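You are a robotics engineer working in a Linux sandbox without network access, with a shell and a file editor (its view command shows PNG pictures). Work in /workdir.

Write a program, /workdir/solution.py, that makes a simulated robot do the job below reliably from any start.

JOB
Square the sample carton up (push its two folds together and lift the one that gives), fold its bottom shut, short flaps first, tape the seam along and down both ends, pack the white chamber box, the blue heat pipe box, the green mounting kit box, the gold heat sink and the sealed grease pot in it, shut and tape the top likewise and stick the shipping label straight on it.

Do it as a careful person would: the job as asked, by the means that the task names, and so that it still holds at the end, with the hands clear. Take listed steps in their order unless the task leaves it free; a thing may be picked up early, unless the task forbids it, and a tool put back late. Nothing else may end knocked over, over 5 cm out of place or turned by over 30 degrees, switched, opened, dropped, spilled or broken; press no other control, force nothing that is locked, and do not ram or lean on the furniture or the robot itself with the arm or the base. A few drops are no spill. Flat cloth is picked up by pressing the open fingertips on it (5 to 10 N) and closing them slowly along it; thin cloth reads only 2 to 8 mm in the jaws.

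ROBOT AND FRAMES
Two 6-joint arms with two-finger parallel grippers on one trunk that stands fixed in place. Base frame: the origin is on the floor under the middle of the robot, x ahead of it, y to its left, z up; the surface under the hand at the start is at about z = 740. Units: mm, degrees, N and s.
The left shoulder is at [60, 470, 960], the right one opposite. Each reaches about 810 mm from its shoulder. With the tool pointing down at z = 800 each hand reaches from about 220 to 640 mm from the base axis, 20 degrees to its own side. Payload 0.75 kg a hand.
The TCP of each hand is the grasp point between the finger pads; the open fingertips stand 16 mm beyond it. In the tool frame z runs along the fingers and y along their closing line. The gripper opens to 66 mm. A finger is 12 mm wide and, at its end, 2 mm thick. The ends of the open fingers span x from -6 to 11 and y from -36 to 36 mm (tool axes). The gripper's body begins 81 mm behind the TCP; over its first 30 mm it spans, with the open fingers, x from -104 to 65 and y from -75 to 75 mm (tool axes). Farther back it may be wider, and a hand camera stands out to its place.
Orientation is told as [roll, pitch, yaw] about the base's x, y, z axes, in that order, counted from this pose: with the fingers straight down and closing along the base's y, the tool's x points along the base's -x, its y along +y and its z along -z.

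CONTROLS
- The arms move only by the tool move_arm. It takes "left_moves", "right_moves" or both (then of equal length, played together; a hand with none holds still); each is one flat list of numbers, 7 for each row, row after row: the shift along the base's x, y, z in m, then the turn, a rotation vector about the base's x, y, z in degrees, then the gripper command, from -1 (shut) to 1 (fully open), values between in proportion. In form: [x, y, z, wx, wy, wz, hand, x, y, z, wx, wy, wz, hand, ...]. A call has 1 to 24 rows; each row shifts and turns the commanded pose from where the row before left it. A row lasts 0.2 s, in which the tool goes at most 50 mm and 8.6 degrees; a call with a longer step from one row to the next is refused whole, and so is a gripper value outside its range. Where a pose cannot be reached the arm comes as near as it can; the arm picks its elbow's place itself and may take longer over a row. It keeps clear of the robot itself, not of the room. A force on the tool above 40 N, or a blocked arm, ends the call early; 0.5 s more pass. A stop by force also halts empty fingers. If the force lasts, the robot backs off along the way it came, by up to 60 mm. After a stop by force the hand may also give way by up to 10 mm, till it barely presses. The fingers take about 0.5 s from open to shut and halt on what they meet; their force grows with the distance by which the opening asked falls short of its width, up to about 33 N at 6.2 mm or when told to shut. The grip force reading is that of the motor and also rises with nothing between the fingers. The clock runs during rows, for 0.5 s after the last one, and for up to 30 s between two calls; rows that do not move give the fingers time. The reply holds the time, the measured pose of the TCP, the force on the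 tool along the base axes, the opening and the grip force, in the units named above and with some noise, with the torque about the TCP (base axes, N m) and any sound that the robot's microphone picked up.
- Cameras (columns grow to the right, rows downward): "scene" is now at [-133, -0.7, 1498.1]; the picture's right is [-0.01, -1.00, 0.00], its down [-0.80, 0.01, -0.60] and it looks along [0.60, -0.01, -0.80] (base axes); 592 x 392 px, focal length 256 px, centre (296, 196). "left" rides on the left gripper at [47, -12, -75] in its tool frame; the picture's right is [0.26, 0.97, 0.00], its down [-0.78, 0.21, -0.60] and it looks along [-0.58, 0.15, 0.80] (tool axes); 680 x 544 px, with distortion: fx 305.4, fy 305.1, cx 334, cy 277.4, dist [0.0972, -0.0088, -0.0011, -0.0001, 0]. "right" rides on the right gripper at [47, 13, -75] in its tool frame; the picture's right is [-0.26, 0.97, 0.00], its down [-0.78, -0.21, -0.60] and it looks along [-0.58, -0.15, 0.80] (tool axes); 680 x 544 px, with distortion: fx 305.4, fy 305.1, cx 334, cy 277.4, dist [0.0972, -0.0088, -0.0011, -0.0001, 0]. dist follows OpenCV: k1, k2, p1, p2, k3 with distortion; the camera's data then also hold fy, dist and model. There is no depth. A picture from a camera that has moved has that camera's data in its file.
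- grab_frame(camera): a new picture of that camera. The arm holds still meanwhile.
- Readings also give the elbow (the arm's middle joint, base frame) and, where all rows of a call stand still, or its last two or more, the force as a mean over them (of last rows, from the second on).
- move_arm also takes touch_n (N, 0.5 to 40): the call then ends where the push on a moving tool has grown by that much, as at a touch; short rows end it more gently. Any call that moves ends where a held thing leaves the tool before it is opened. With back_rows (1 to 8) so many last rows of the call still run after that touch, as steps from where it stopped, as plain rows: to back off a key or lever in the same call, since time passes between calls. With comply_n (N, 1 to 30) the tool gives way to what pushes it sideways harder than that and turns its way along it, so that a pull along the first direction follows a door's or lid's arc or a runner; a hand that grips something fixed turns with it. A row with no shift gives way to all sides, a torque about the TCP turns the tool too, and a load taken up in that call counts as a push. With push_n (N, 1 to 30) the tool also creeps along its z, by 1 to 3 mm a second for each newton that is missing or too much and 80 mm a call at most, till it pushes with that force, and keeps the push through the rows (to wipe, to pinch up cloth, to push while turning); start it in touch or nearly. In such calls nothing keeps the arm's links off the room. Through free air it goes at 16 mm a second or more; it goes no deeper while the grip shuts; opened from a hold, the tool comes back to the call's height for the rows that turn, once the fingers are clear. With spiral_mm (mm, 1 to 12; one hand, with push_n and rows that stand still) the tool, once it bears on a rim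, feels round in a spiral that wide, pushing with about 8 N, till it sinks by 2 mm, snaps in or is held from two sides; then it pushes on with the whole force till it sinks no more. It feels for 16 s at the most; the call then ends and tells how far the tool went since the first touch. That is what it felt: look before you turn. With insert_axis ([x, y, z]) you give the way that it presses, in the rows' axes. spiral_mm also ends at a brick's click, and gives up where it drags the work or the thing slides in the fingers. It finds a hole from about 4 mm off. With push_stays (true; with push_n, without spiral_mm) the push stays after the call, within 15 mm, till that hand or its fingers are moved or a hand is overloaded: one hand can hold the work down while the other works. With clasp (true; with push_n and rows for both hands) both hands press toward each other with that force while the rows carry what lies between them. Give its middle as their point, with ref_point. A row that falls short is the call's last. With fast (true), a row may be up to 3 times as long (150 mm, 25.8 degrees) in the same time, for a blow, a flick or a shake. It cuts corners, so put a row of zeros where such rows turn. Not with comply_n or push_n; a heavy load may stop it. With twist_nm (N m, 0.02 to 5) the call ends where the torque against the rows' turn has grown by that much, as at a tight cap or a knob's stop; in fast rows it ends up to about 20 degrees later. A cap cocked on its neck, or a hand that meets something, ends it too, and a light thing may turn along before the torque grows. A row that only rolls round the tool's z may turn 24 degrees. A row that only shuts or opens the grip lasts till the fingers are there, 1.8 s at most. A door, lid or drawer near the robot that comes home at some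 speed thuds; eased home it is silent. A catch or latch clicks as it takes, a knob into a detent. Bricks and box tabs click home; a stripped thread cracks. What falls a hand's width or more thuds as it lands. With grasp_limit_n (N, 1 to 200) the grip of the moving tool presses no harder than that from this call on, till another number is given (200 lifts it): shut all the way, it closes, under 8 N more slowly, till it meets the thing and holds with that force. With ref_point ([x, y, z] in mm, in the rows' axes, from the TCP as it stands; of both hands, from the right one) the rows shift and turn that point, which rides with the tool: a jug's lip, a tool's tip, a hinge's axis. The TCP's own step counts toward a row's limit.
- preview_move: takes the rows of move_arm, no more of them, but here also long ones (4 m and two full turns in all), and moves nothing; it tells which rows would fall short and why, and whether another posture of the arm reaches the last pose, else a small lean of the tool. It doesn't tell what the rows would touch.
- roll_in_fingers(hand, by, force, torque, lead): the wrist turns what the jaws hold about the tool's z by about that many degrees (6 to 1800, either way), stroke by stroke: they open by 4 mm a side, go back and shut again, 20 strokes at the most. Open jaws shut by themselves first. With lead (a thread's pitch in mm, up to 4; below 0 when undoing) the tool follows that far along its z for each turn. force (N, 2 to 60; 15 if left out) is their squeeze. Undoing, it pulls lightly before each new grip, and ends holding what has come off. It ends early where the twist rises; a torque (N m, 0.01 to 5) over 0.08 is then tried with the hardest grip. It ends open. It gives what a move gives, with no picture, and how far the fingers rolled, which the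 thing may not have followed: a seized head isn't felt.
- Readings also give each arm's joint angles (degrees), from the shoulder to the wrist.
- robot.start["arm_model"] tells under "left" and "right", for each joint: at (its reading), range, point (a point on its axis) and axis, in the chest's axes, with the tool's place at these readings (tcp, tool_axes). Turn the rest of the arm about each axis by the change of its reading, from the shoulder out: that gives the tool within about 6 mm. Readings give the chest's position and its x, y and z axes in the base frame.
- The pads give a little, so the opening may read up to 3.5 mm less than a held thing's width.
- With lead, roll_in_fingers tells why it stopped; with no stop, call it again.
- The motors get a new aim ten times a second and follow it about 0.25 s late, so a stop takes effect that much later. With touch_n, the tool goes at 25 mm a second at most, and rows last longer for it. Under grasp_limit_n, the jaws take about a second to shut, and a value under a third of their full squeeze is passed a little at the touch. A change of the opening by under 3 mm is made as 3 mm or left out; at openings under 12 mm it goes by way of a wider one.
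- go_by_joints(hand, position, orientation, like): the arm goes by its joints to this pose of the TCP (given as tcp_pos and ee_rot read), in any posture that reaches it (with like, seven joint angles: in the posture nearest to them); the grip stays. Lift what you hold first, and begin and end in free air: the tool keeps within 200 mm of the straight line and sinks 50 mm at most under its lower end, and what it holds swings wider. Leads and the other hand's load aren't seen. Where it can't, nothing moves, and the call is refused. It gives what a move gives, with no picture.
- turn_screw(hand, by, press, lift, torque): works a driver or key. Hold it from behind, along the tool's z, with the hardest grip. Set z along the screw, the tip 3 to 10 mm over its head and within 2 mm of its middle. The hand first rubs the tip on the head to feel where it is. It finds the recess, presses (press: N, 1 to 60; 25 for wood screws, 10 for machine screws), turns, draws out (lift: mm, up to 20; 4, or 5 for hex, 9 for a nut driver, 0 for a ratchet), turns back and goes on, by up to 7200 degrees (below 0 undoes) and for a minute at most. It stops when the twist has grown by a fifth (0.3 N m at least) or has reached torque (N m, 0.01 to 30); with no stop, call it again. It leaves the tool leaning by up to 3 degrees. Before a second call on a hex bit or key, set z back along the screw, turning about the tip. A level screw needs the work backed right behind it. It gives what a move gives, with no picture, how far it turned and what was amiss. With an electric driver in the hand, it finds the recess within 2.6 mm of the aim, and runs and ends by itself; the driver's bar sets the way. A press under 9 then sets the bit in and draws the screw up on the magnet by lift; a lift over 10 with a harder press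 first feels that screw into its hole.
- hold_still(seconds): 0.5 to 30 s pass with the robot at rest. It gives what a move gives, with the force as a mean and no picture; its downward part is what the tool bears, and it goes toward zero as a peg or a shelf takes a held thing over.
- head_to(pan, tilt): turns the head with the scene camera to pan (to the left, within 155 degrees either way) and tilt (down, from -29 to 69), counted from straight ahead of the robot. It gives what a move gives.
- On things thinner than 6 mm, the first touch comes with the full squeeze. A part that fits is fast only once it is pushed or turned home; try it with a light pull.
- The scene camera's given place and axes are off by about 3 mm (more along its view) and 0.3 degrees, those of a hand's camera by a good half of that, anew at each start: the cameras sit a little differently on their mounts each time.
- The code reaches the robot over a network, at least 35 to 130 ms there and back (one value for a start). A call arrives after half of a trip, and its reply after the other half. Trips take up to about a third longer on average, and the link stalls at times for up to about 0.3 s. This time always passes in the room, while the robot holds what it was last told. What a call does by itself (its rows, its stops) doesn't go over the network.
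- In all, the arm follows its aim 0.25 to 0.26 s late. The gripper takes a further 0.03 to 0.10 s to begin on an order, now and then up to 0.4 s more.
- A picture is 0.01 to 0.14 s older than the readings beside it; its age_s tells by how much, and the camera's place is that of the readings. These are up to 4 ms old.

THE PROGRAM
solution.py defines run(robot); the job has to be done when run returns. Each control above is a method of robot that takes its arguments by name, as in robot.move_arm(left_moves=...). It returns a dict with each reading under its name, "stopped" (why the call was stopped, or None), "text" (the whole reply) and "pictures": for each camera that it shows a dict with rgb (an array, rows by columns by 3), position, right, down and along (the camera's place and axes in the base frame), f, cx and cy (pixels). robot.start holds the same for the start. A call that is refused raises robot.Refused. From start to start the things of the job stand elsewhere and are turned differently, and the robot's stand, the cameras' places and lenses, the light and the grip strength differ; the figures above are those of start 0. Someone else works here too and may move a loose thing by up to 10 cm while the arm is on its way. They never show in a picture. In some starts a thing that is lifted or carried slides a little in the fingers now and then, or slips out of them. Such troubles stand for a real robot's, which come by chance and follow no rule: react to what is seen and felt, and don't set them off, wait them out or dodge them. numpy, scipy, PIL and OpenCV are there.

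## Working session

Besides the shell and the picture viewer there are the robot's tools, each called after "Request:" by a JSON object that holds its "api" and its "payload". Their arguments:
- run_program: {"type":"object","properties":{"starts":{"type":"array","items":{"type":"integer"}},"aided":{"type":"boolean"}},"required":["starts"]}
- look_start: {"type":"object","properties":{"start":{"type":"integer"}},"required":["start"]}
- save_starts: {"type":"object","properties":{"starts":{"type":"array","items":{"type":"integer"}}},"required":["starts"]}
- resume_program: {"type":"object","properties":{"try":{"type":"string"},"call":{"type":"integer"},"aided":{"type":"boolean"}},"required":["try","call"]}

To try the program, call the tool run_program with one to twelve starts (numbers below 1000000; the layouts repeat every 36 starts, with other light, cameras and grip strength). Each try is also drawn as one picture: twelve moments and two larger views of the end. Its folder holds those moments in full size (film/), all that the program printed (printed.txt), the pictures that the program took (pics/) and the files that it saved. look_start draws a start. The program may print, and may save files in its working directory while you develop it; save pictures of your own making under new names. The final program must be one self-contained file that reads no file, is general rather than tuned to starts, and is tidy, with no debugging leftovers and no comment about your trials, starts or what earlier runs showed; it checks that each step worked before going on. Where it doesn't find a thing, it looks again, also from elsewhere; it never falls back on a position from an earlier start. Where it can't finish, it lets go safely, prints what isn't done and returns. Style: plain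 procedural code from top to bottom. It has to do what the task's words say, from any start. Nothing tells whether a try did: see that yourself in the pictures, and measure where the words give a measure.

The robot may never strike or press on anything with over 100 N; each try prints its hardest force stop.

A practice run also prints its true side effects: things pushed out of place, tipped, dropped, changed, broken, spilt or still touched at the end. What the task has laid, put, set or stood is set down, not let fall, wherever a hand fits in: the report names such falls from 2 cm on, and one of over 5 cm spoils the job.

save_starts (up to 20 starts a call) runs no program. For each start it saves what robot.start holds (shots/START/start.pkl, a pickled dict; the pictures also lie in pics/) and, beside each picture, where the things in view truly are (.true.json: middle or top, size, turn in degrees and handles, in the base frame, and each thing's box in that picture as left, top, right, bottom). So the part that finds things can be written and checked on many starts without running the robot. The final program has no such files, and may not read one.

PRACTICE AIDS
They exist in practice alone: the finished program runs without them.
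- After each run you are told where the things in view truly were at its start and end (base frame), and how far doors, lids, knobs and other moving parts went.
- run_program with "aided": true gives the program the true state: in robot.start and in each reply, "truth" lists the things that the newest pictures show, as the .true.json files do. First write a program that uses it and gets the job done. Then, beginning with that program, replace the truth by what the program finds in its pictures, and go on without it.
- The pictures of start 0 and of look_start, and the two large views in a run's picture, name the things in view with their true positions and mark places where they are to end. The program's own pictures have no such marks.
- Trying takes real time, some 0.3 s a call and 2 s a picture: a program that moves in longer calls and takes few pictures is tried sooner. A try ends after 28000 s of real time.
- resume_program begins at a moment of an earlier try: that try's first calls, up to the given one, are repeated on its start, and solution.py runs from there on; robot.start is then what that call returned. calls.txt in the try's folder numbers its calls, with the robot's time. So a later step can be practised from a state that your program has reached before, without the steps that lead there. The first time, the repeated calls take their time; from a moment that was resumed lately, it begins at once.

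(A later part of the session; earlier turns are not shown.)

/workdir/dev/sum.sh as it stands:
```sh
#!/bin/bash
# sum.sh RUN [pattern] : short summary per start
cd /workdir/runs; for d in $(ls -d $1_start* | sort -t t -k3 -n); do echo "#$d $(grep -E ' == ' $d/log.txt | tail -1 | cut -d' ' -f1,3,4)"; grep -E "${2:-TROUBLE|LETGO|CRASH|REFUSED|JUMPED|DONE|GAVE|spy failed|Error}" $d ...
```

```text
truly, at the end (base frame, mm): sample carton middle [372.0, -162.0, 876.0], turned -45.0 degrees; white chamber box middle [334.0, 469.0, 754.0], turned 0.0 degrees; sample carton inside top [434.0, -101.0, 921.0], turned -45.0 degrees; blue heat pipe box middle [506.0, 393.0, 753.0], turned -85.0 degrees; green mounting kit box middle [576.0, 222.0, 755.0], turned -55.0 degrees; gold heat sink middle [336.0, 569.0, 755.0], turned 180.0 degrees; sealed grease pot middle [584.0, 417.0, 757.0], turned -97.0 degrees; shipping label middle [711.0, -179.0, 815.0], turned -90.0 degrees; sample carton front bottom flap middle [403.0, -132.0, 927.0], turned to 90.3 degrees (shut 90.0, open 0.0); red tape gun middle [431.0, -327.0, 769.0], turned 10.0 degrees; sample carton right wall middle [522.0, -189.0, 876.0], turned to 87.8 degrees (shut 90.0, open 0.0); sample carton front top flap middle [373.0, -162.0, 783.0], turned to 1.3 degrees (shut 90.0, open 0.0); sample carton left bottom flap middle [379.0, -49.0, 923.0], turned to 90.0 degrees (shut 90.0, open 0.0); sample carton back bottom flap middle [469.0, -74.0, 927.0], turned to 90.2 degrees (shut 90.0, open 0.0); sample carton right top flap middle [522.0, -189.0, 787.0], turned to 0.0 degrees (shut 90.0, open 0.0); sample carton left wall middle [350.0, -17.0, 876.0], turned to 87.8 degrees (shut 90.0, open 0.0)
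truly, parts that move: sample carton back bottom flap turns from 90 (shut) to 0 (open) degrees: 0 at the start, 0 to 90.3 on the way, 90.2 at the end; sample carton back wall turns from 90 (shut) to 0 (open) degrees: 178 at the start, 45 to 178 on the way, 92.2 at the end; sample carton front bottom flap turns from 90 (shut) to 0 (open) degrees: 0 at the start, -0.1 to 90.3 on the way, 90.3 at the end; sample carton left bottom flap turns from 90 (shut) to 0 (open) degrees: 0 at the start, 0 to 147.3 on the way, 90 at the end; sample carton left wall turns from 90 (shut) to 0 (open) degrees: 2 at the start, 2 to 135 on the way, 87.8 at the end; sample carton left top flap turns from 90 (shut) to 0 (open) degrees: 0 at the start, 0 to 0 on the way, -0 at the end; sample carton back top flap turns from 90 (shut) to 0 (open) degrees: 0 at the start, -2 to 1.4 on the way, 0.2 at the end; sample carton front top flap turns from 90 (shut) to 0 (open) degrees: 0 at the start, 0 to 3.4 on the way, 1.3 at the end

start 8: the program ran to its end; ended at 569 s after 277 calls; force stops 0; side effects: none; picture: runs/030_start8/film.png
truly, at the start (base frame, mm): white chamber box middle [329.0, 368.0, 754.0], turned 151.0 degrees; sample carton inside top [300.0, 12.0, 828.0], turned -75.0 degrees; blue heat pipe box middle [574.0, 148.0, 753.0], turned 68.0 degrees; green mounting kit box middle [487.0, 307.0, 755.0], turned -82.0 degrees; gold heat sink middle [347.0, 254.0, 755.0], turned -98.0 degrees; sealed grease pot middle [421.0, 259.0, 757.0], turned -7.0 degrees; shipping label middle [633.0, -328.0, 815.0], turned -55.0 degrees; sample carton back wall middle [386.0, -141.0, 752.0], turned to 178.0 degrees (shut 90.0, open 0.0); sample carton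 back bottom flap middle [295.0, -164.0, 752.0], turned to 0.0 degrees (shut 90.0, open 0.0); sample carton back top flap middle [477.0, -117.0, 752.0], turned to 0.0 degrees (shut 90.0, open 0.0); sample carton front bottom flap middle [252.0, 0.0, 742.0], turned to 0.0 degrees (shut 90.0, open 0.0); sample carton left wall middle [334.0, 58.0, 749.0], turned to 2.0 degrees (shut 90.0, open 0.0); sample carton left bottom flap middle [247.0, 35.0, 749.0], turned to 0.0 degrees (shut 90.0, open 0.0); sample carton front top flap middle [434.0, 47.0, 742.0], turned to 0.0 degrees (shut 90.0, open 0.0); sample carton left top flap middle [421.0, 80.0, 749.0], turned to 0.0 degrees (shut 90.0, open 0.0); red tape gun middle [369.0, -381.0, 769.0], turned 10.0 degrees
truly, at the end (base frame, mm): sample carton middle [342.0, -147.0, 876.0], turned -29.0 degrees; white chamber box middle [325.0, 472.0, 754.0], turned -179.0 degrees; sample carton inside top [383.0, -71.0, 921.0], turned -29.0 degrees; blue heat pipe box middle [456.0, 442.0, 753.0], turned -120.0 degrees; green mounting kit box middle [487.0, 307.0, 755.0], turned -82.0 degrees; gold heat sink middle [331.0, 372.0, 755.0], turned 1.0 degrees; sealed grease pot middle [421.0, 259.0, 757.0], turned -7.0 degrees; shipping label middle [633.0, -328.0, 815.0], turned -55.0 degrees; red tape gun middle [372.0, -378.0, 769.0], turned 13.0 degrees; sample carton front bottom flap middle [362.0, -109.0, 927.0], turned to 90.2 degrees (shut 90.0, open 0.0); sample carton right bottom flap middle [456.0, -109.0, 923.0], turned to 90.0 degrees (shut 90.0, open 0.0); sample carton right wall middle [493.0, -131.0, 876.0], turned to 87.7 degrees (shut 90.0, open 0.0); sample carton front top flap middle [342.0, -146.0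, 783.0], turned to 1.0 degrees (shut 90.0, open 0.0); sample carton left bottom flap middle [316.0, -36.0, 923.0], turned to 90.0 degrees (shut 90.0, open 0.0); sample carton back bottom flap middle [410.0, -36.0, 927.0], turned to 90.3 degrees (shut 90.0, open 0.0); sample carton right top flap middle [493.0, -131.0, 787.0], turned to 0.0 degrees (shut 90.0, open 0.0)
truly, parts that move: sample carton back wall turns from 90 (shut) to 0 (open) degrees: 178 at the start, 45 to 178 on the way, 92.3 at the end; sample carton back bottom flap turns from 90 (shut) to 0 (open) degrees: 0 at the start, 0 to 90.3 on the way, 90.3 at the end; sample carton back top flap turns from 90 (shut) to 0 (open) degrees: 0 at the start, -3.5 to 0.4 on the way, -0.1 at the end; sample carton front bottom flap turns from 90 (shut) to 0 (open) degrees: 0 at the start, 0 to 90.3 on the way, 90.2 at the end; sample carton left wall turns from 90 (shut) to 0 (open) degrees: 2 at the start, 2 to 135 on the way, 87.7 at the end; sample carton left bottom flap turns from 90 (shut) to 0 (open) degrees: 0 at the start, 0 to 151.8 on the way, 90 at the end; sample carton front top flap turns from 90 (shut) to 0 (open) degrees: 0 at the start, 0 to 2.7 on the way, 1 at the end; sample carton left top flap turns from 90 (shut) to 0 (open) degrees: 0 at the start, 0 to 0 on the way, -0 at the end

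start 9: the program ran to its end; ended at 276 s after 149 calls; force stops 0; side effects: sample carton right is still touched; picture: runs/030_start9/film.png
truly, at the start (base frame, mm): sample carton middle [348.0, -132.0, 742.0], turned -77.0 degrees; white chamber box middle [367.0, 106.0, 754.0], turned -92.0 degrees; sample carton inside top [305.0, -141.0, 828.0], turned -77.0 degrees; blue heat pipe box middle [640.0, -83.0, 753.0], turned 96.0 degrees; green mounting kit box middle [612.0, 112.0, 755.0], turned -160.0 degrees; gold heat sink middle [456.0, 146.0, 755.0], turned 20.0 degrees; sealed grease pot middle [365.0, 286.0, 757.0], turned 178.0 degrees; shipping label middle [670.0, -459.0, 815.0], turned -72.0 degrees; sample carton back wall middle [385.0, -297.0, 752.0], turned to 178.0 degrees (shut 90.0, open 0.0); sample carton left wall middle [340.0, -97.0, 749.0], turned to 2.0 degrees (shut 90.0, open 0.0); sample carton back bottom flap middle [294.0, -318.0, 752.0], turned to 0.0 degrees (shut 90.0, open 0.0); sample carton back top flap middle [477.0, -277.0, 752.0], turned to 0.0 degrees (shut 90.0, open 0.0); sample carton front bottom flap middle [256.0, -152.0, 742.0], turned to 0.0 degrees (shut 90.0, open 0.0); sample carton front top flap middle [440.0, -111.0, 742.0], turned to 0.0 degrees (shut 90.0, open 0.0); sample carton left bottom flap middle [253.0, -117.0, 749.0], turned to 0.0 degrees (shut 90.0, open 0.0); sample carton left top flap middle [428.0, -78.0, 749.0], turned to 0.0 degrees (shut 90.0, open 0.0)
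truly, at the end (base frame, mm): sample carton middle [369.0, -495.0, 861.0], turned -105.0 degrees; white chamber box middle [450.0, 372.0, 754.0], turned 0.0 degrees; blue heat pipe box middle [640.0, -83.0, 753.0], turned 96.0 degrees; green mounting kit box middle [281.0, 269.0, 755.0], turned 90.0 degrees; gold heat sink middle [331.0, 370.0, 755.0], turned -150.0 degrees; sealed grease pot middle [365.0, 286.0, 757.0], turned 178.0 degrees; shipping label middle [670.0, -459.0, 815.0], turned -72.0 degrees; sample carton right wall middle [342.0, -486.0, 1003.0], turned to 94.2 degrees (shut 90.0, open 0.0); sample carton back wall middle [352.0, -343.0, 944.0], turned to 85.8 degrees (shut 90.0, open 0.0); sample carton right bottom flap middle [254.0, -487.0, 986.0], turned to 0.0 degrees (shut 90.0, open 0.0); sample carton back bottom flap middle [259.0, -344.0, 927.0], turned to 0.0 degrees (shut 90.0, open 0.0); sample carton right top flap middle [430.0, -485.0, 1019.0], turned to 0.0 degrees (shut 90.0, open 0.0); sample carton back top flap middle [444.0, -342.0, 962.0], turned to 0.0 degrees (shut 90.0, open 0.0); sample carton front bottom flap middle [277.0, -495.0, 844.0], turned to 1.2 degrees (shut 90.0, open 0.0); sample carton front top flap middle [461.0, -493.0, 879.0], turned to 0.7 degrees (shut 90.0, open 0.0); sample carton left wall middle [378.0, -352.0, 803.0], turned to 94.2 degrees (shut 90.0, open 0.0)
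truly, parts that move: sample carton back wall turns from 90 (shut) to 0 (open) degrees: 178 at the start, 45 to 178 on the way, 85.8 at the end; sample carton left wall turns from 90 (shut) to 0 (open) degrees: 2 at the start, 2 to 135 on the way, 94.2 at the end; sample carton back bottom flap turns from 90 (shut) to 0 (open) degrees: 0 at the start, 0 to 0 on the way, 0 at the end; sample carton back top flap turns from 90 (shut) to 0 (open) degrees: 0 at the start, 0 to 0 on the way, 0 at the end; sample carton front bottom flap turns from 90 (shut) to 0 (open) degrees: 0 at the start, 0 to 1.3 on the way, 1.2 at the end; sample carton front top flap turns from 90 (shut) to 0 (open) degrees: 0 at the start, 0 to 0.7 on the way, 0.7 at the end; sample carton left bottom flap turns from 90 (shut) to 0 (open) degrees: 0 at the start, 0 to 0.5 on the way, 0.5 at the end; sample carton left top flap turns from 90 (shut) to 0 (open) degrees: 0 at the start, 0 to 0 on the way, 0 at the end

start 13: the program ran to its end; ended at 181 s after 106 calls; force stops 1, the hardest at 41 N; side effects: none; picture: runs/030_start13/film.png
truly, at the start (base frame, mm): white chamber box middle [225.0, 400.0, 754.0], turned 96.0 degrees; sample carton inside top [287.0, 63.0, 828.0], turned -89.0 degrees; blue heat pipe box middle [465.0, 500.0, 753.0], turned -79.0 degrees; green mounting kit box middle [555.0, 153.0, 755.0], turned 170.0 degrees; gold heat sink middle [601.0, 249.0, 755.0], turned -105.0 degrees; sealed grease pot middle [406.0, 262.0, 757.0], turned -85.0 degrees; shipping label middle [602.0, -248.0, 815.0], turned -111.0 degrees; sample carton back wall middle [335.0, -106.0, 752.0], turned to 178.0 degrees (shut 90.0, open 0.0); sample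 carton back top flap middle [429.0, -104.0, 752.0], turned to 0.0 degrees (shut 90.0, open 0.0); sample carton back bottom flap middle [242.0, -108.0, 752.0], turned to 0.0 degrees (shut 90.0, open 0.0); sample carton left wall middle [331.0, 99.0, 749.0], turned to 2.0 degrees (shut 90.0, open 0.0); sample carton front top flap middle [426.0, 66.0, 742.0], turned to 0.0 degrees (shut 90.0, open 0.0); sample carton left top flap middle [421.0, 101.0, 749.0], turned to 0.0 degrees (shut 90.0, open 0.0); sample carton front bottom flap middle [238.0, 62.0, 742.0], turned to 0.0 degrees (shut 90.0, open 0.0); sample carton left bottom flap middle [241.0, 97.0, 749.0], turned to 0.0 degrees (shut 90.0, open 0.0); red tape gun middle [369.0, -331.0, 769.0], turned 10.0 degrees
truly, at the end (base frame, mm): white chamber box middle [225.0, 400.0, 754.0], turned 96.0 degrees; sample carton inside top [291.0, 224.0, 828.0], turned -89.0 degrees; blue heat pipe box middle [465.0, 500.0, 753.0], turned -79.0 degrees; green mounting kit box middle [555.0, 153.0, 755.0], turned 170.0 degrees; gold heat sink middle [601.0, 249.0, 755.0], turned -105.0 degrees; sealed grease pot middle [329.0, 469.0, 757.0], turned -159.0 degrees; shipping label middle [602.0, -248.0, 815.0], turned -111.0 degrees; red tape gun middle [369.0, -331.0, 769.0], turned 10.0 degrees; sample carton left wall middle [335.0, 260.0, 751.0], turned to 3.6 degrees (shut 90.0, open 0.0); sample carton left bottom flap middle [245.0, 259.0, 751.0], turned to 0.4 degrees (shut 90.0, open 0.0); sample carton left top flap middle [425.0, 261.0, 751.0], turned to 0.2 degrees (shut 90.0, open 0.0); sample carton front bottom flap middle [242.0, 224.0, 742.0], turned to 0.0 degrees (shut 90.0, open 0.0); label feeder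 middle [626.0, -257.0, 777.0], turned -111.0 degrees; sample carton back wall middle [337.0, 55.0, 756.0], turned to 176.4 degrees (shut 90.0, open 0.0); sample carton back bottom flap middle [243.0, 54.0, 756.0], turned to 0.4 degrees (shut 90.0, open 0.0)
truly, parts that move: sample carton back wall turns from 90 (shut) to 0 (open) degrees: 178 at the start, 158.6 to 178 on the way, 176.4 at the end; sample carton back top flap turns from 90 (shut) to 0 (open) degrees: 0 at the start, 0 to 0.3 on the way, 0.3 at the end; sample carton back bottom flap turns from 90 (shut) to 0 (open) degrees: 0 at the start, 0 to 0.4 on the way, 0.4 at the end; sample carton left wall turns from 90 (shut) to 0 (open) degrees: 2 at the start, 2 to 21.4 on the way, 3.6 at the end; sample carton front top flap turns from 90 (shut) to 0 (open) degrees: 0 at the start, 0 to 0 on the way, 0 at the end; sample carton left top flap turns from 90 (shut) to 0 (open) degrees: 0 at the start, -0.1 to 0.2 on the way, 0.2 at the end; sample carton front bottom flap turns from 90 (shut) to 0 (open) degrees: 0 at the start, 0 to 0.1 on the way, 0 at the end; sample carton left bottom flap turns from 90 (shut) to 0 (open) degrees: 0 at the start, 0 to 0.4 on the way, 0.4 at the end

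start 15: the program ran to its end; ended at 878 s after 405 calls; force stops 5, the hardest at 49 N; side effects: none; picture: runs/030_start15/film.png
truly, at the start (base frame, mm): sample carton middle [351.0, -90.0, 742.0], turned -103.0 degrees; white chamber box middle [357.0, 391.0, 754.0], turned -50.0 degrees; sample carton inside top [307.0, -81.0, 828.0], turned -103.0 degrees; blue heat pipe box middle [557.0, 95.0, 753.0], turned -22.0 degrees; green mounting kit box middle [594.0, -91.0, 755.0], turned -165.0 degrees; gold heat sink middle [259.0, 134.0, 755.0], turned -72.0 degrees; sealed grease pot middle [443.0, 251.0, 757.0], turned 143.0 degrees; shipping label middle [588.0, -405.0, 815.0], turned -88.0 degrees; sample carton back top flap middle [405.0, -277.0, 752.0], turned to 0.0 degrees (shut 90.0, open 0.0); sample carton back wall middle [313.0, -256.0, 752.0], turned to 178.0 degrees (shut 90.0, open 0.0); sample carton front top flap middle [442.0, -111.0, 742.0], turned to 0.0 degrees (shut 90.0, open 0.0); sample carton left top flap middle [446.0, -76.0, 749.0], turned to 0.0 degrees (shut 90.0, open 0.0); sample carton left wall middle [359.0, -56.0, 749.0], turned to 2.0 degrees (shut 90.0, open 0.0); sample carton back bottom flap middle [222.0, -236.0, 752.0], turned to 0.0 degrees (shut 90.0, open 0.0); sample carton left bottom flap middle [271.0, -36.0, 749.0], turned to 0.0 degrees (shut 90.0, open 0.0); sample carton front bottom flap middle [259.0, -70.0, 742.0], turned to 0.0 degrees (shut 90.0, open 0.0)
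truly, at the end (base frame, mm): sample carton middle [323.0, -80.0, 792.0], turned 162.0 degrees; blue heat pipe box middle [334.0, 2.0, 789.0], turned -17.0 degrees; shipping label middle [588.0, -405.0, 815.0], turned -88.0 degrees; red tape gun middle [390.0, -480.0, 769.0], turned 12.0 degrees; sample carton front top flap middle [336.0, -39.0, 843.0], turned to 89.9 degrees (shut 90.0, open 0.0); label feeder middle [614.0, -404.0, 777.0], turned -88.0 degrees; sample carton back top flap middle [357.0, 46.0, 843.0], turned to 90.0 degrees (shut 90.0, open 0.0); sample carton left top flap middle [421.0, -22.0, 839.0], turned to 89.7 degrees (shut 90.0, open 0.0); sample carton right top flap middle [272.0, 29.0, 839.0], turned to 89.7 degrees (shut 90.0, open 0.0)
truly, parts that move: sample carton back top flap turns from 90 (shut) to 0 (open) degrees: 0 at the start, -80.7 to 90.3 on the way, 90 at the end; sample carton back wall turns from 90 (shut) to 0 (open) degrees: 178 at the start, 45 to 178 on the way, 92.1 at the end; sample carton front top flap turns from 90 (shut) to 0 (open) degrees: 0 at the start, -79.6 to 90 on the way, 89.9 at the end; sample carton left top flap turns from 90 (shut) to 0 (open) degrees: 0 at the start, -0.1 to 112.8 on the way, 89.7 at the end; sample carton left wall turns from 90 (shut) to 0 (open) degrees: 2 at the start, 2 to 135 on the way, 87.9 at the end; sample carton back bottom flap turns from 90 (shut) to 0 (open) degrees: 0 at the start, 0 to 90.3 on the way, 90 at the end; sample carton left bottom flap turns from 90 (shut) to 0 (open) degrees: 0 at the start, 0 to 147.6 on the way, 89.7 at the end; sample carton front bottom flap turns from 90 (shut) to 0 (open) degrees: 0 at the start, 0 to 90.3 on the way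, 90 at the end

start 22: the program ran to its end; ended at 876 s after 408 calls; force stops 2, the hardest at 41 N; side effects: none; picture: runs/030_start22/film.png
truly, at the start (base frame, mm): sample carton middle [349.0, 64.0, 742.0], turned -85.0 degrees; white chamber box middle [418.0, 267.0, 754.0], turned -8.0 degrees; sample carton inside top [305.0, 60.0, 828.0], turned -85.0 degrees; blue heat pipe box middle [553.0, 120.0, 753.0], turned -97.0 degrees; green mounting kit box middle [301.0, 274.0, 755.0], turned 172.0 degrees; gold heat sink middle [287.0, 373.0, 755.0], turned -124.0 degrees; sealed grease pot middle [425.0, 479.0, 757.0], turned -29.0 degrees; shipping label middle [611.0, -260.0, 815.0], turned -99.0 degrees; sample carton back bottom flap middle [270.0, -113.0, 752.0], turned to 0.0 degrees (shut 90.0, open 0.0); sample carton back wall middle [364.0, -105.0, 752.0], turned to 178.0 degrees (shut 90.0, open 0.0); sample carton front bottom flap middle [256.0, 56.0, 742.0], turned to 0.0 degrees (shut 90.0, open 0.0); sample carton left bottom flap middle [257.0, 92.0, 749.0], turned to 0.0 degrees (shut 90.0, open 0.0); sample carton left wall middle [347.0, 99.0, 749.0], turned to 2.0 degrees (shut 90.0, open 0.0); sample carton back top flap middle [457.0, -97.0, 752.0], turned to 0.0 degrees (shut 90.0, open 0.0); sample carton front top flap middle [443.0, 72.0, 742.0], turned to 0.0 degrees (shut 90.0, open 0.0); sample carton left top flap middle [436.0, 107.0, 749.0], turned to 0.0 degrees (shut 90.0, open 0.0)
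truly, at the end (base frame, mm): sample carton middle [306.0, -84.0, 792.0], turned 160.0 degrees; blue heat pipe box middle [329.0, -6.0, 789.0], turned -20.0 degrees; shipping label middle [611.0, -260.0, 815.0], turned -99.0 degrees; red tape gun middle [374.0, -380.0, 769.0], turned 11.0 degrees; sample carton front top flap middle [321.0, -44.0, 843.0], turned to 90.2 degrees (shut 90.0, open 0.0); sample carton back top flap middle [353.0, 38.0, 843.0], turned to 90.3 degrees (shut 90.0, open 0.0); sample carton back wall middle [368.0, 78.0, 792.0], turned to 89.4 degrees (shut 90.0, open 0.0); sample carton left top flap middle [411.0, -30.0, 839.0], turned to 90.0 degrees (shut 90.0, open 0.0); sample carton right top flap middle [263.0, 24.0, 839.0], turned to 90.0 degrees (shut 90.0, open 0.0); label feeder middle [637.0, -264.0, 777.0], turned -99.0 degrees; sample carton right wall middle [223.0, 39.0, 792.0], turned to 90.6 degrees (shut 90.0, open 0.0); sample carton left wall middle [451.0, -45.0, 792.0], turned to 90.6 degrees (shut 90.0, open 0.0)
truly, parts that move: sample carton back bottom flap turns from 90 (shut) to 0 (open) degrees: 0 at the start, 0 to 90.3 on the way, 90 at the end; sample carton back wall turns from 90 (shut) to 0 (open) degrees: 178 at the start, 45 to 178 on the way, 89.4 at the end; sample carton front bottom flap turns from 90 (shut) to 0 (open) degrees: 0 at the start, 0 to 90.3 on the way, 90 at the end; sample carton left bottom flap turns from 90 (shut) to 0 (open) degrees: 0 at the start, 0 to 147.4 on the way, 89.7 at the end; sample carton left wall turns from 90 (shut) to 0 (open) degrees: 2 at the start, 2 to 135 on the way, 90.6 at the end; sample carton back top flap turns from 90 (shut) to 0 (open) degrees: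 0 at the start, -77.9 to 90.3 on the way, 90.3 at the end; sample carton front top flap turns from 90 (shut) to 0 (open) degrees: 0 at the start, -82.5 to 90.3 on the way, 90.2 at the end; sample carton left top flap turns from 90 (shut) to 0 (open) degrees: 0 at the start, 0 to 112.1 on the way, 90 at the end
```

```bash
cd /workdir; dev/sum.sh 030
```

```text
#030_start0 251 turn_over 531
75 TROUBLE the grip missed the white thing @ move_good<set_aside<clear_table
200 TROUBLE no tape on the top at -100 @ tape_seam<tape_bottom
259 TROUBLE row 5 (right hand): force 40 N @ play<track<clasp<turn_over
264 LETGO row 4 (right hand): force 40 N (the readings are from after the stop); the commanded pose is now the measured one
264 TROUBLE the right hand finds no free way @ route<route_path<travel<park<overview<see_carton<turn_over
266 LETGO row 4 (right hand): force 48 N (the readings are from after the stop); the commanded pose is now the measured one
266 GAVE UP
#030_start1 57 clear_table 83
60 JUMPED white chamber box [241 279 754] [309 323 754] move_good<set_aside<clear_table
63 TROUBLE a pose was out of reach @ play<track<move_good<set_aside<clear_table
70 TROUBLE the white is not where it was @ close_look<move_good<set_aside<clear_table
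74 GAVE UP
#030_start2 127 square_up 225
140 TROUBLE row 5 (right hand): force 52 N @ play<track<square_up
160 JUMPED white chamber box [289 298 754] [288 389 754] square_up<_run_code<_run_module_as_main
160 JUMPED blue heat pipe box [437 298 753] [436 355 753] square_up<_run_code<_run_module_as_main
160 JUMPED gold heat sink [363 373 755] [364 396 755] square_up<_run_code<_run_module_as_main
168 TROUBLE the carton did not stay open @ square_up
170 GAVE UP
#030_start3 322 stick_label 680
62 TROUBLE row 4 (left hand): the held thing left the tool; the commanded pose is now the measured one @ play<track<move_good<set_aside<clear_table
352 DONE 759 cpu 45
#030_start4 358 stick_label 790
71 JUMPED white chamber box [278 203 754] [358 192 754] travel<move_good<set_aside
73 TROUBLE the white is not where it was @ close_look<move_good<set_aside<clear_table
264 JUMPED sealed grease pot [341 79 776] [346 78 763] jaws<set_down<move_good
299 TROUBLE the grip missed the tape gun @ take_gun<tape_seam<tape_top
390 DONE 878 cpu 52
#030_start5 284 tape_top 614
335 TROUBLE no tape on the near end @ tape_seam<tape_top
388 TROUBLE the tape parted on the way @ tape_seam<tape_top
392 GAVE UP
#030_start6 139 tape_bottom 279
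190 TROUBLE no tape on the top at -100, the top at -50, the top at 0, the top at 50, the top at 100, the far end @ tape_seam<tape_bottom
213 TROUBLE the left hand cannot reach [449. -52. 972.] @ solve<track<go<lay_tape<tape_seam<tape_bottom
227 GAVE UP
#030_start8 166 tape_bottom 333
94 TROUBLE the left hand cannot reach [542.  52. 767.] @ solve<track<move_good<set_aside<clear_table
217 TROUBLE no tape on the top at -100, the top at 0, the near end @ tape_seam<tape_bottom
274 TROUBLE no tape on the near end @ tape_seam<tape_bottom
277 GAVE UP
#030_start9 115 square_up 209
138 TROUBLE the carton does not look as it should @ see_carton<square_up
147 TROUBLE the carton does not look as it should @ see_carton<square_up
149 GAVE UP
#030_start13 81 square_up 136
96 TROUBLE row 7 (right hand): the held thing left the tool; the commanded pose is now the measured one @ play<track<square_up
104 TROUBLE the right hand cannot follow its way from [326. -67. 833.] @ reach<square_up
106 GAVE UP
#030_start15 311 tape_top 667
82 TROUBLE row 1 (left hand): force 40 N @ play<track<set_down<move_good<set_aside<clear_table
283 JUMPED sealed grease pot [341 77 781] [350 71 763] jaws<set_down<move_good
360 TROUBLE the tape parted on the way @ tape_seam<tape_top
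390 TROUBLE the roller did not get onto the top @ up_far_end<lay_tape<tape_seam<tape_top
405 GAVE UP
#030_start22 300 tape_top 640
124 TROUBLE row 3 (right hand): force 41 N @ play<track<go<clasp<stand_up
271 JUMPED sealed grease pot [322 79 779] [323 77 764] jaws<set_down<move_good
350 TROUBLE the tape parted on the way @ tape_seam<tape_top
404 TROUBLE the tape parted on the way @ tape_seam<tape_top
408 GAVE UP
```

```bash
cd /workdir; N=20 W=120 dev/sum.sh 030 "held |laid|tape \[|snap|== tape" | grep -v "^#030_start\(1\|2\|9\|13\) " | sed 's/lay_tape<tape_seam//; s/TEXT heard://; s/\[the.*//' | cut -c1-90
```

```text
#030_start0 251 turn_over 531
152 == tape_bottom 308 cpu 38
161 held [-55 -10 -8 -1.4] 0.41 22 err(e a z) [4 -3 1]
181  snap, rip, rip roll<down_near_end<lay_tape
183  snap roll<down_near_end<lay_tape
187 laid False 2 24
200 tape [0 0.29 0.3 0.3 0.28 0.23 0.33] 
212 held [-54 -9 -8 -0.8] 0.41 22 err(e a z) [3 -2 2]
234  snap roll<down_near_end<lay_tape
238 laid True 1 23
251 tape [0.29 0.29 0.3 0.29 0.28 0.26 0.33] []
#030_start3 322 stick_label 680
62 STOP row 4 (left hand): the held thing left the tool; the commanded p move_good<set_asi
62 TROUBLE row 4 (left hand): the held thing left the tool; the commanded pose is now the 
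139 == tape_bottom 270 cpu 36
148 held [-56 -9 -8 -1.2] 0.22 22 err(e a z) [7 -6 1]
171  snap roll<down_near_end<lay_tape
175 laid True 1 24
188 tape [0.42 0.42 0.43 0.43 0.44 0.44 0.18] []
275 == tape_top 575 cpu 42
284 held [-55 -8 -8 -1.6] 0.4 22 err(e a z) [6 -4 0]
305  snap roll<down_near_end<lay_tape
309 laid True 1 23
322 tape [0.4 0.4 0.41 0.41 0.42 0.39 0.18] []
#030_start4 358 stick_label 790
149 == tape_bottom 301 cpu 39
158 held [-55 -9 -8 -1.6] 0.39 22 err(e a z) [1 -4 1]
180  snap roll<down_near_end<lay_tape
184 laid True 1 24
197 tape [0.38 0.38 0.38 0.39 0.39 0.32 0.27] []
293 == tape_top 645 cpu 46
318 held [-54 -9 -8 -1.6] 0.43 22 err(e a z) [1 -4 1]
341  snap, rip roll<down_near_end<lay_tape
345  snap travel<park<lay_tape
345 laid True 2 22
358 tape [0.37 0.37 0.38 0.4 0.4 0.26 0.24] []
#030_start5 284 tape_top 614
146 == tape_bottom 290 cpu 37
155 held [-54 -7 -8 -0.5] 0.27 22 err(e a z) [5 -4 -2]
178  snap roll<down_near_end<lay_tape
182 laid True 1 24
195 tape [0.42 0.43 0.43 0.43 0.44 0.45 0.2] []
284 == tape_top 614 cpu 42
293 held [-54 -6 -7 -0.2] 0.24 22 err(e a z) [5 -2 -1]
298  rip, snap, rip roll<up_far_end<lay_tape
318  snap roll<down_near_end<lay_tape
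322 laid False 2 22
335 tape [0.41 0.41 0.41 0.43 0.43 0 0.17] 
348 held [-56 -7 -7 -0.1] 0.14 22 err(e a z) [6 -4 -1]
353  rip, snap, rip roll<up_far_end<lay_tape
371  snap, rip roll<down_near_end<lay_tape
375 laid False 2 22
376  snap travel<put_gun<tape_seam
388 tape [0.41 0.41 0.42 0.43 0.43 0.32 0.18] []
#030_start6 139 tape_bottom 279
139 == tape_bottom 279 cpu 35
148 held [-56 -11 -9 -1.9] 0.41 22 err(e a z) [14 -7 0]
161  snap roll<along_top<lay_tape
173  snap roll<down_near_end<lay_tape
177 laid False 2 24
190 tape [-0.04 0 0.01 0 -0.01 0.33 -0.02] 
202 held [-57 -9 -8 -1.5] 0.19 22 err(e a z) [11 -2 0]
217  snap travel<put_gun<let_go
#030_start8 166 tape_bottom 333
166 == tape_bottom 333 cpu 40
175 held [-52 -7 -7 -1] 0.51 22 err(e a z) [3 -1 0]
189  snap roll<along_top<lay_tape
200  snap roll<down_near_end<lay_tape
204 laid False 2 24
217 tape [-0.04 0.22 -0.05 0.2 0.11 -0.01 0.28] 
229 held [-51 -7 -7 -0.4] 0.51 22 err(e a z) [3 0 -1]
257  snap roll<down_near_end<lay_tape
261 laid True 1 24
274 tape [0.41 0.41 0.41 0.41 0.41 0.03 0.28] 
96 STOP row 7 (right hand): the held thing left the tool; the commanded  square_up<_run_co
96 TROUBLE row 7 (right hand): the held thing left the tool; the commanded pose is now the
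#030_start15 311 tape_top 667
171 == tape_bottom 344 cpu 38
180 held [-50 -8 -6 0.6] 0.41 22 err(e a z) [-5 -8 0]
205  snap roll<down_near_end<lay_tape
209 laid True 1 23
222 tape [0.4 0.37 0.36 0.37 0.35 0.1 0.29] []
311 == tape_top 667 cpu 44
320 held [-52 -8 -6 0.1] 0.29 22 err(e a z) [-4 -9 1]
325  rip, snap, rip roll<up_far_end<lay_tape
343  snap roll<down_near_end<lay_tape
347 laid False 2 23
360 tape [0.4 0.34 0.34 0.33 0.34 0.19 0.17] []
373 held [-54 -9 -7 -0.3] 0.33 22 err(e a z) [-2 -10 1]
385  snap, rip roll<up_far_end<lay_tape
394  snap travel<put_gun<let_go
#030_start22 300 tape_top 640
160 == tape_bottom 319 cpu 39
169 held [-51 -7 -5 -0.5] 0.4 22 err(e a z) [5 -2 -1]
195  snap roll<down_near_end<lay_tape
199 laid True 1 24
212 tape [0.41 0.41 0.42 0.42 0.43 0.36 0.26] []
300 == tape_top 640 cpu 45
309 held [-52 -5 0.1 0.1] 0.1 22 err(e a z) [3 -2 0]
314  rip, snap, rip roll<up_far_end<lay_tape
333  snap, rip roll<down_near_end<lay_tape
337  snap travel<park<lay_tape
337 laid False 3 22
350 tape [0.41 0.42 0.42 0.43 0.43 0.32 0.23] []
363 held [-52 -8 -6 -1] 0.36 22 err(e a z) [6 -3 -1]
368  rip, snap, rip, rip roll<up_far_end<lay_tape
387  snap roll<down_near_end<lay_tape
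391 laid False 2 22
404 tape [0.41 0.42 0.42 0.43 0.43 0.31 0.23] []
```

```bash
cd /workdir && ls && ls fin dev
```

```text
__pycache__
dev
fin
fin_bak1
pics
runs
shots
solution.py
start0
v
dev:
all.sh
build.sh
cal.pkl
calfit.py
calmod.py
devx.py
dog.py
dry.py
dv.py
e1.py
e10.py
e11.py
e12.py
e13.py
e14.py
e2.py
e3.py
e4.py
e5.py
e6.py
e7.py
e8.py
e9.py
ed.py
fd.py
fv.py
gl.py
gunlog.py
guns.json
kin.py
lb.py
lib0.py
mk.sh
mont.py
mot.py
mot0.py
nav.py
pk.py
sim.py
sq.py
strip.py
sum.sh
t.py
t2.py
t3.py
t4.py
t5.py
t6.py
tp.py
tv.py
vis.py
wrap.py

fin:
1_geometry.py
2_vision.py
3_motion.py
4_looking.py
5_carton.py
6_goods.py
7_tape.py
8_label.py
9_run.py
```

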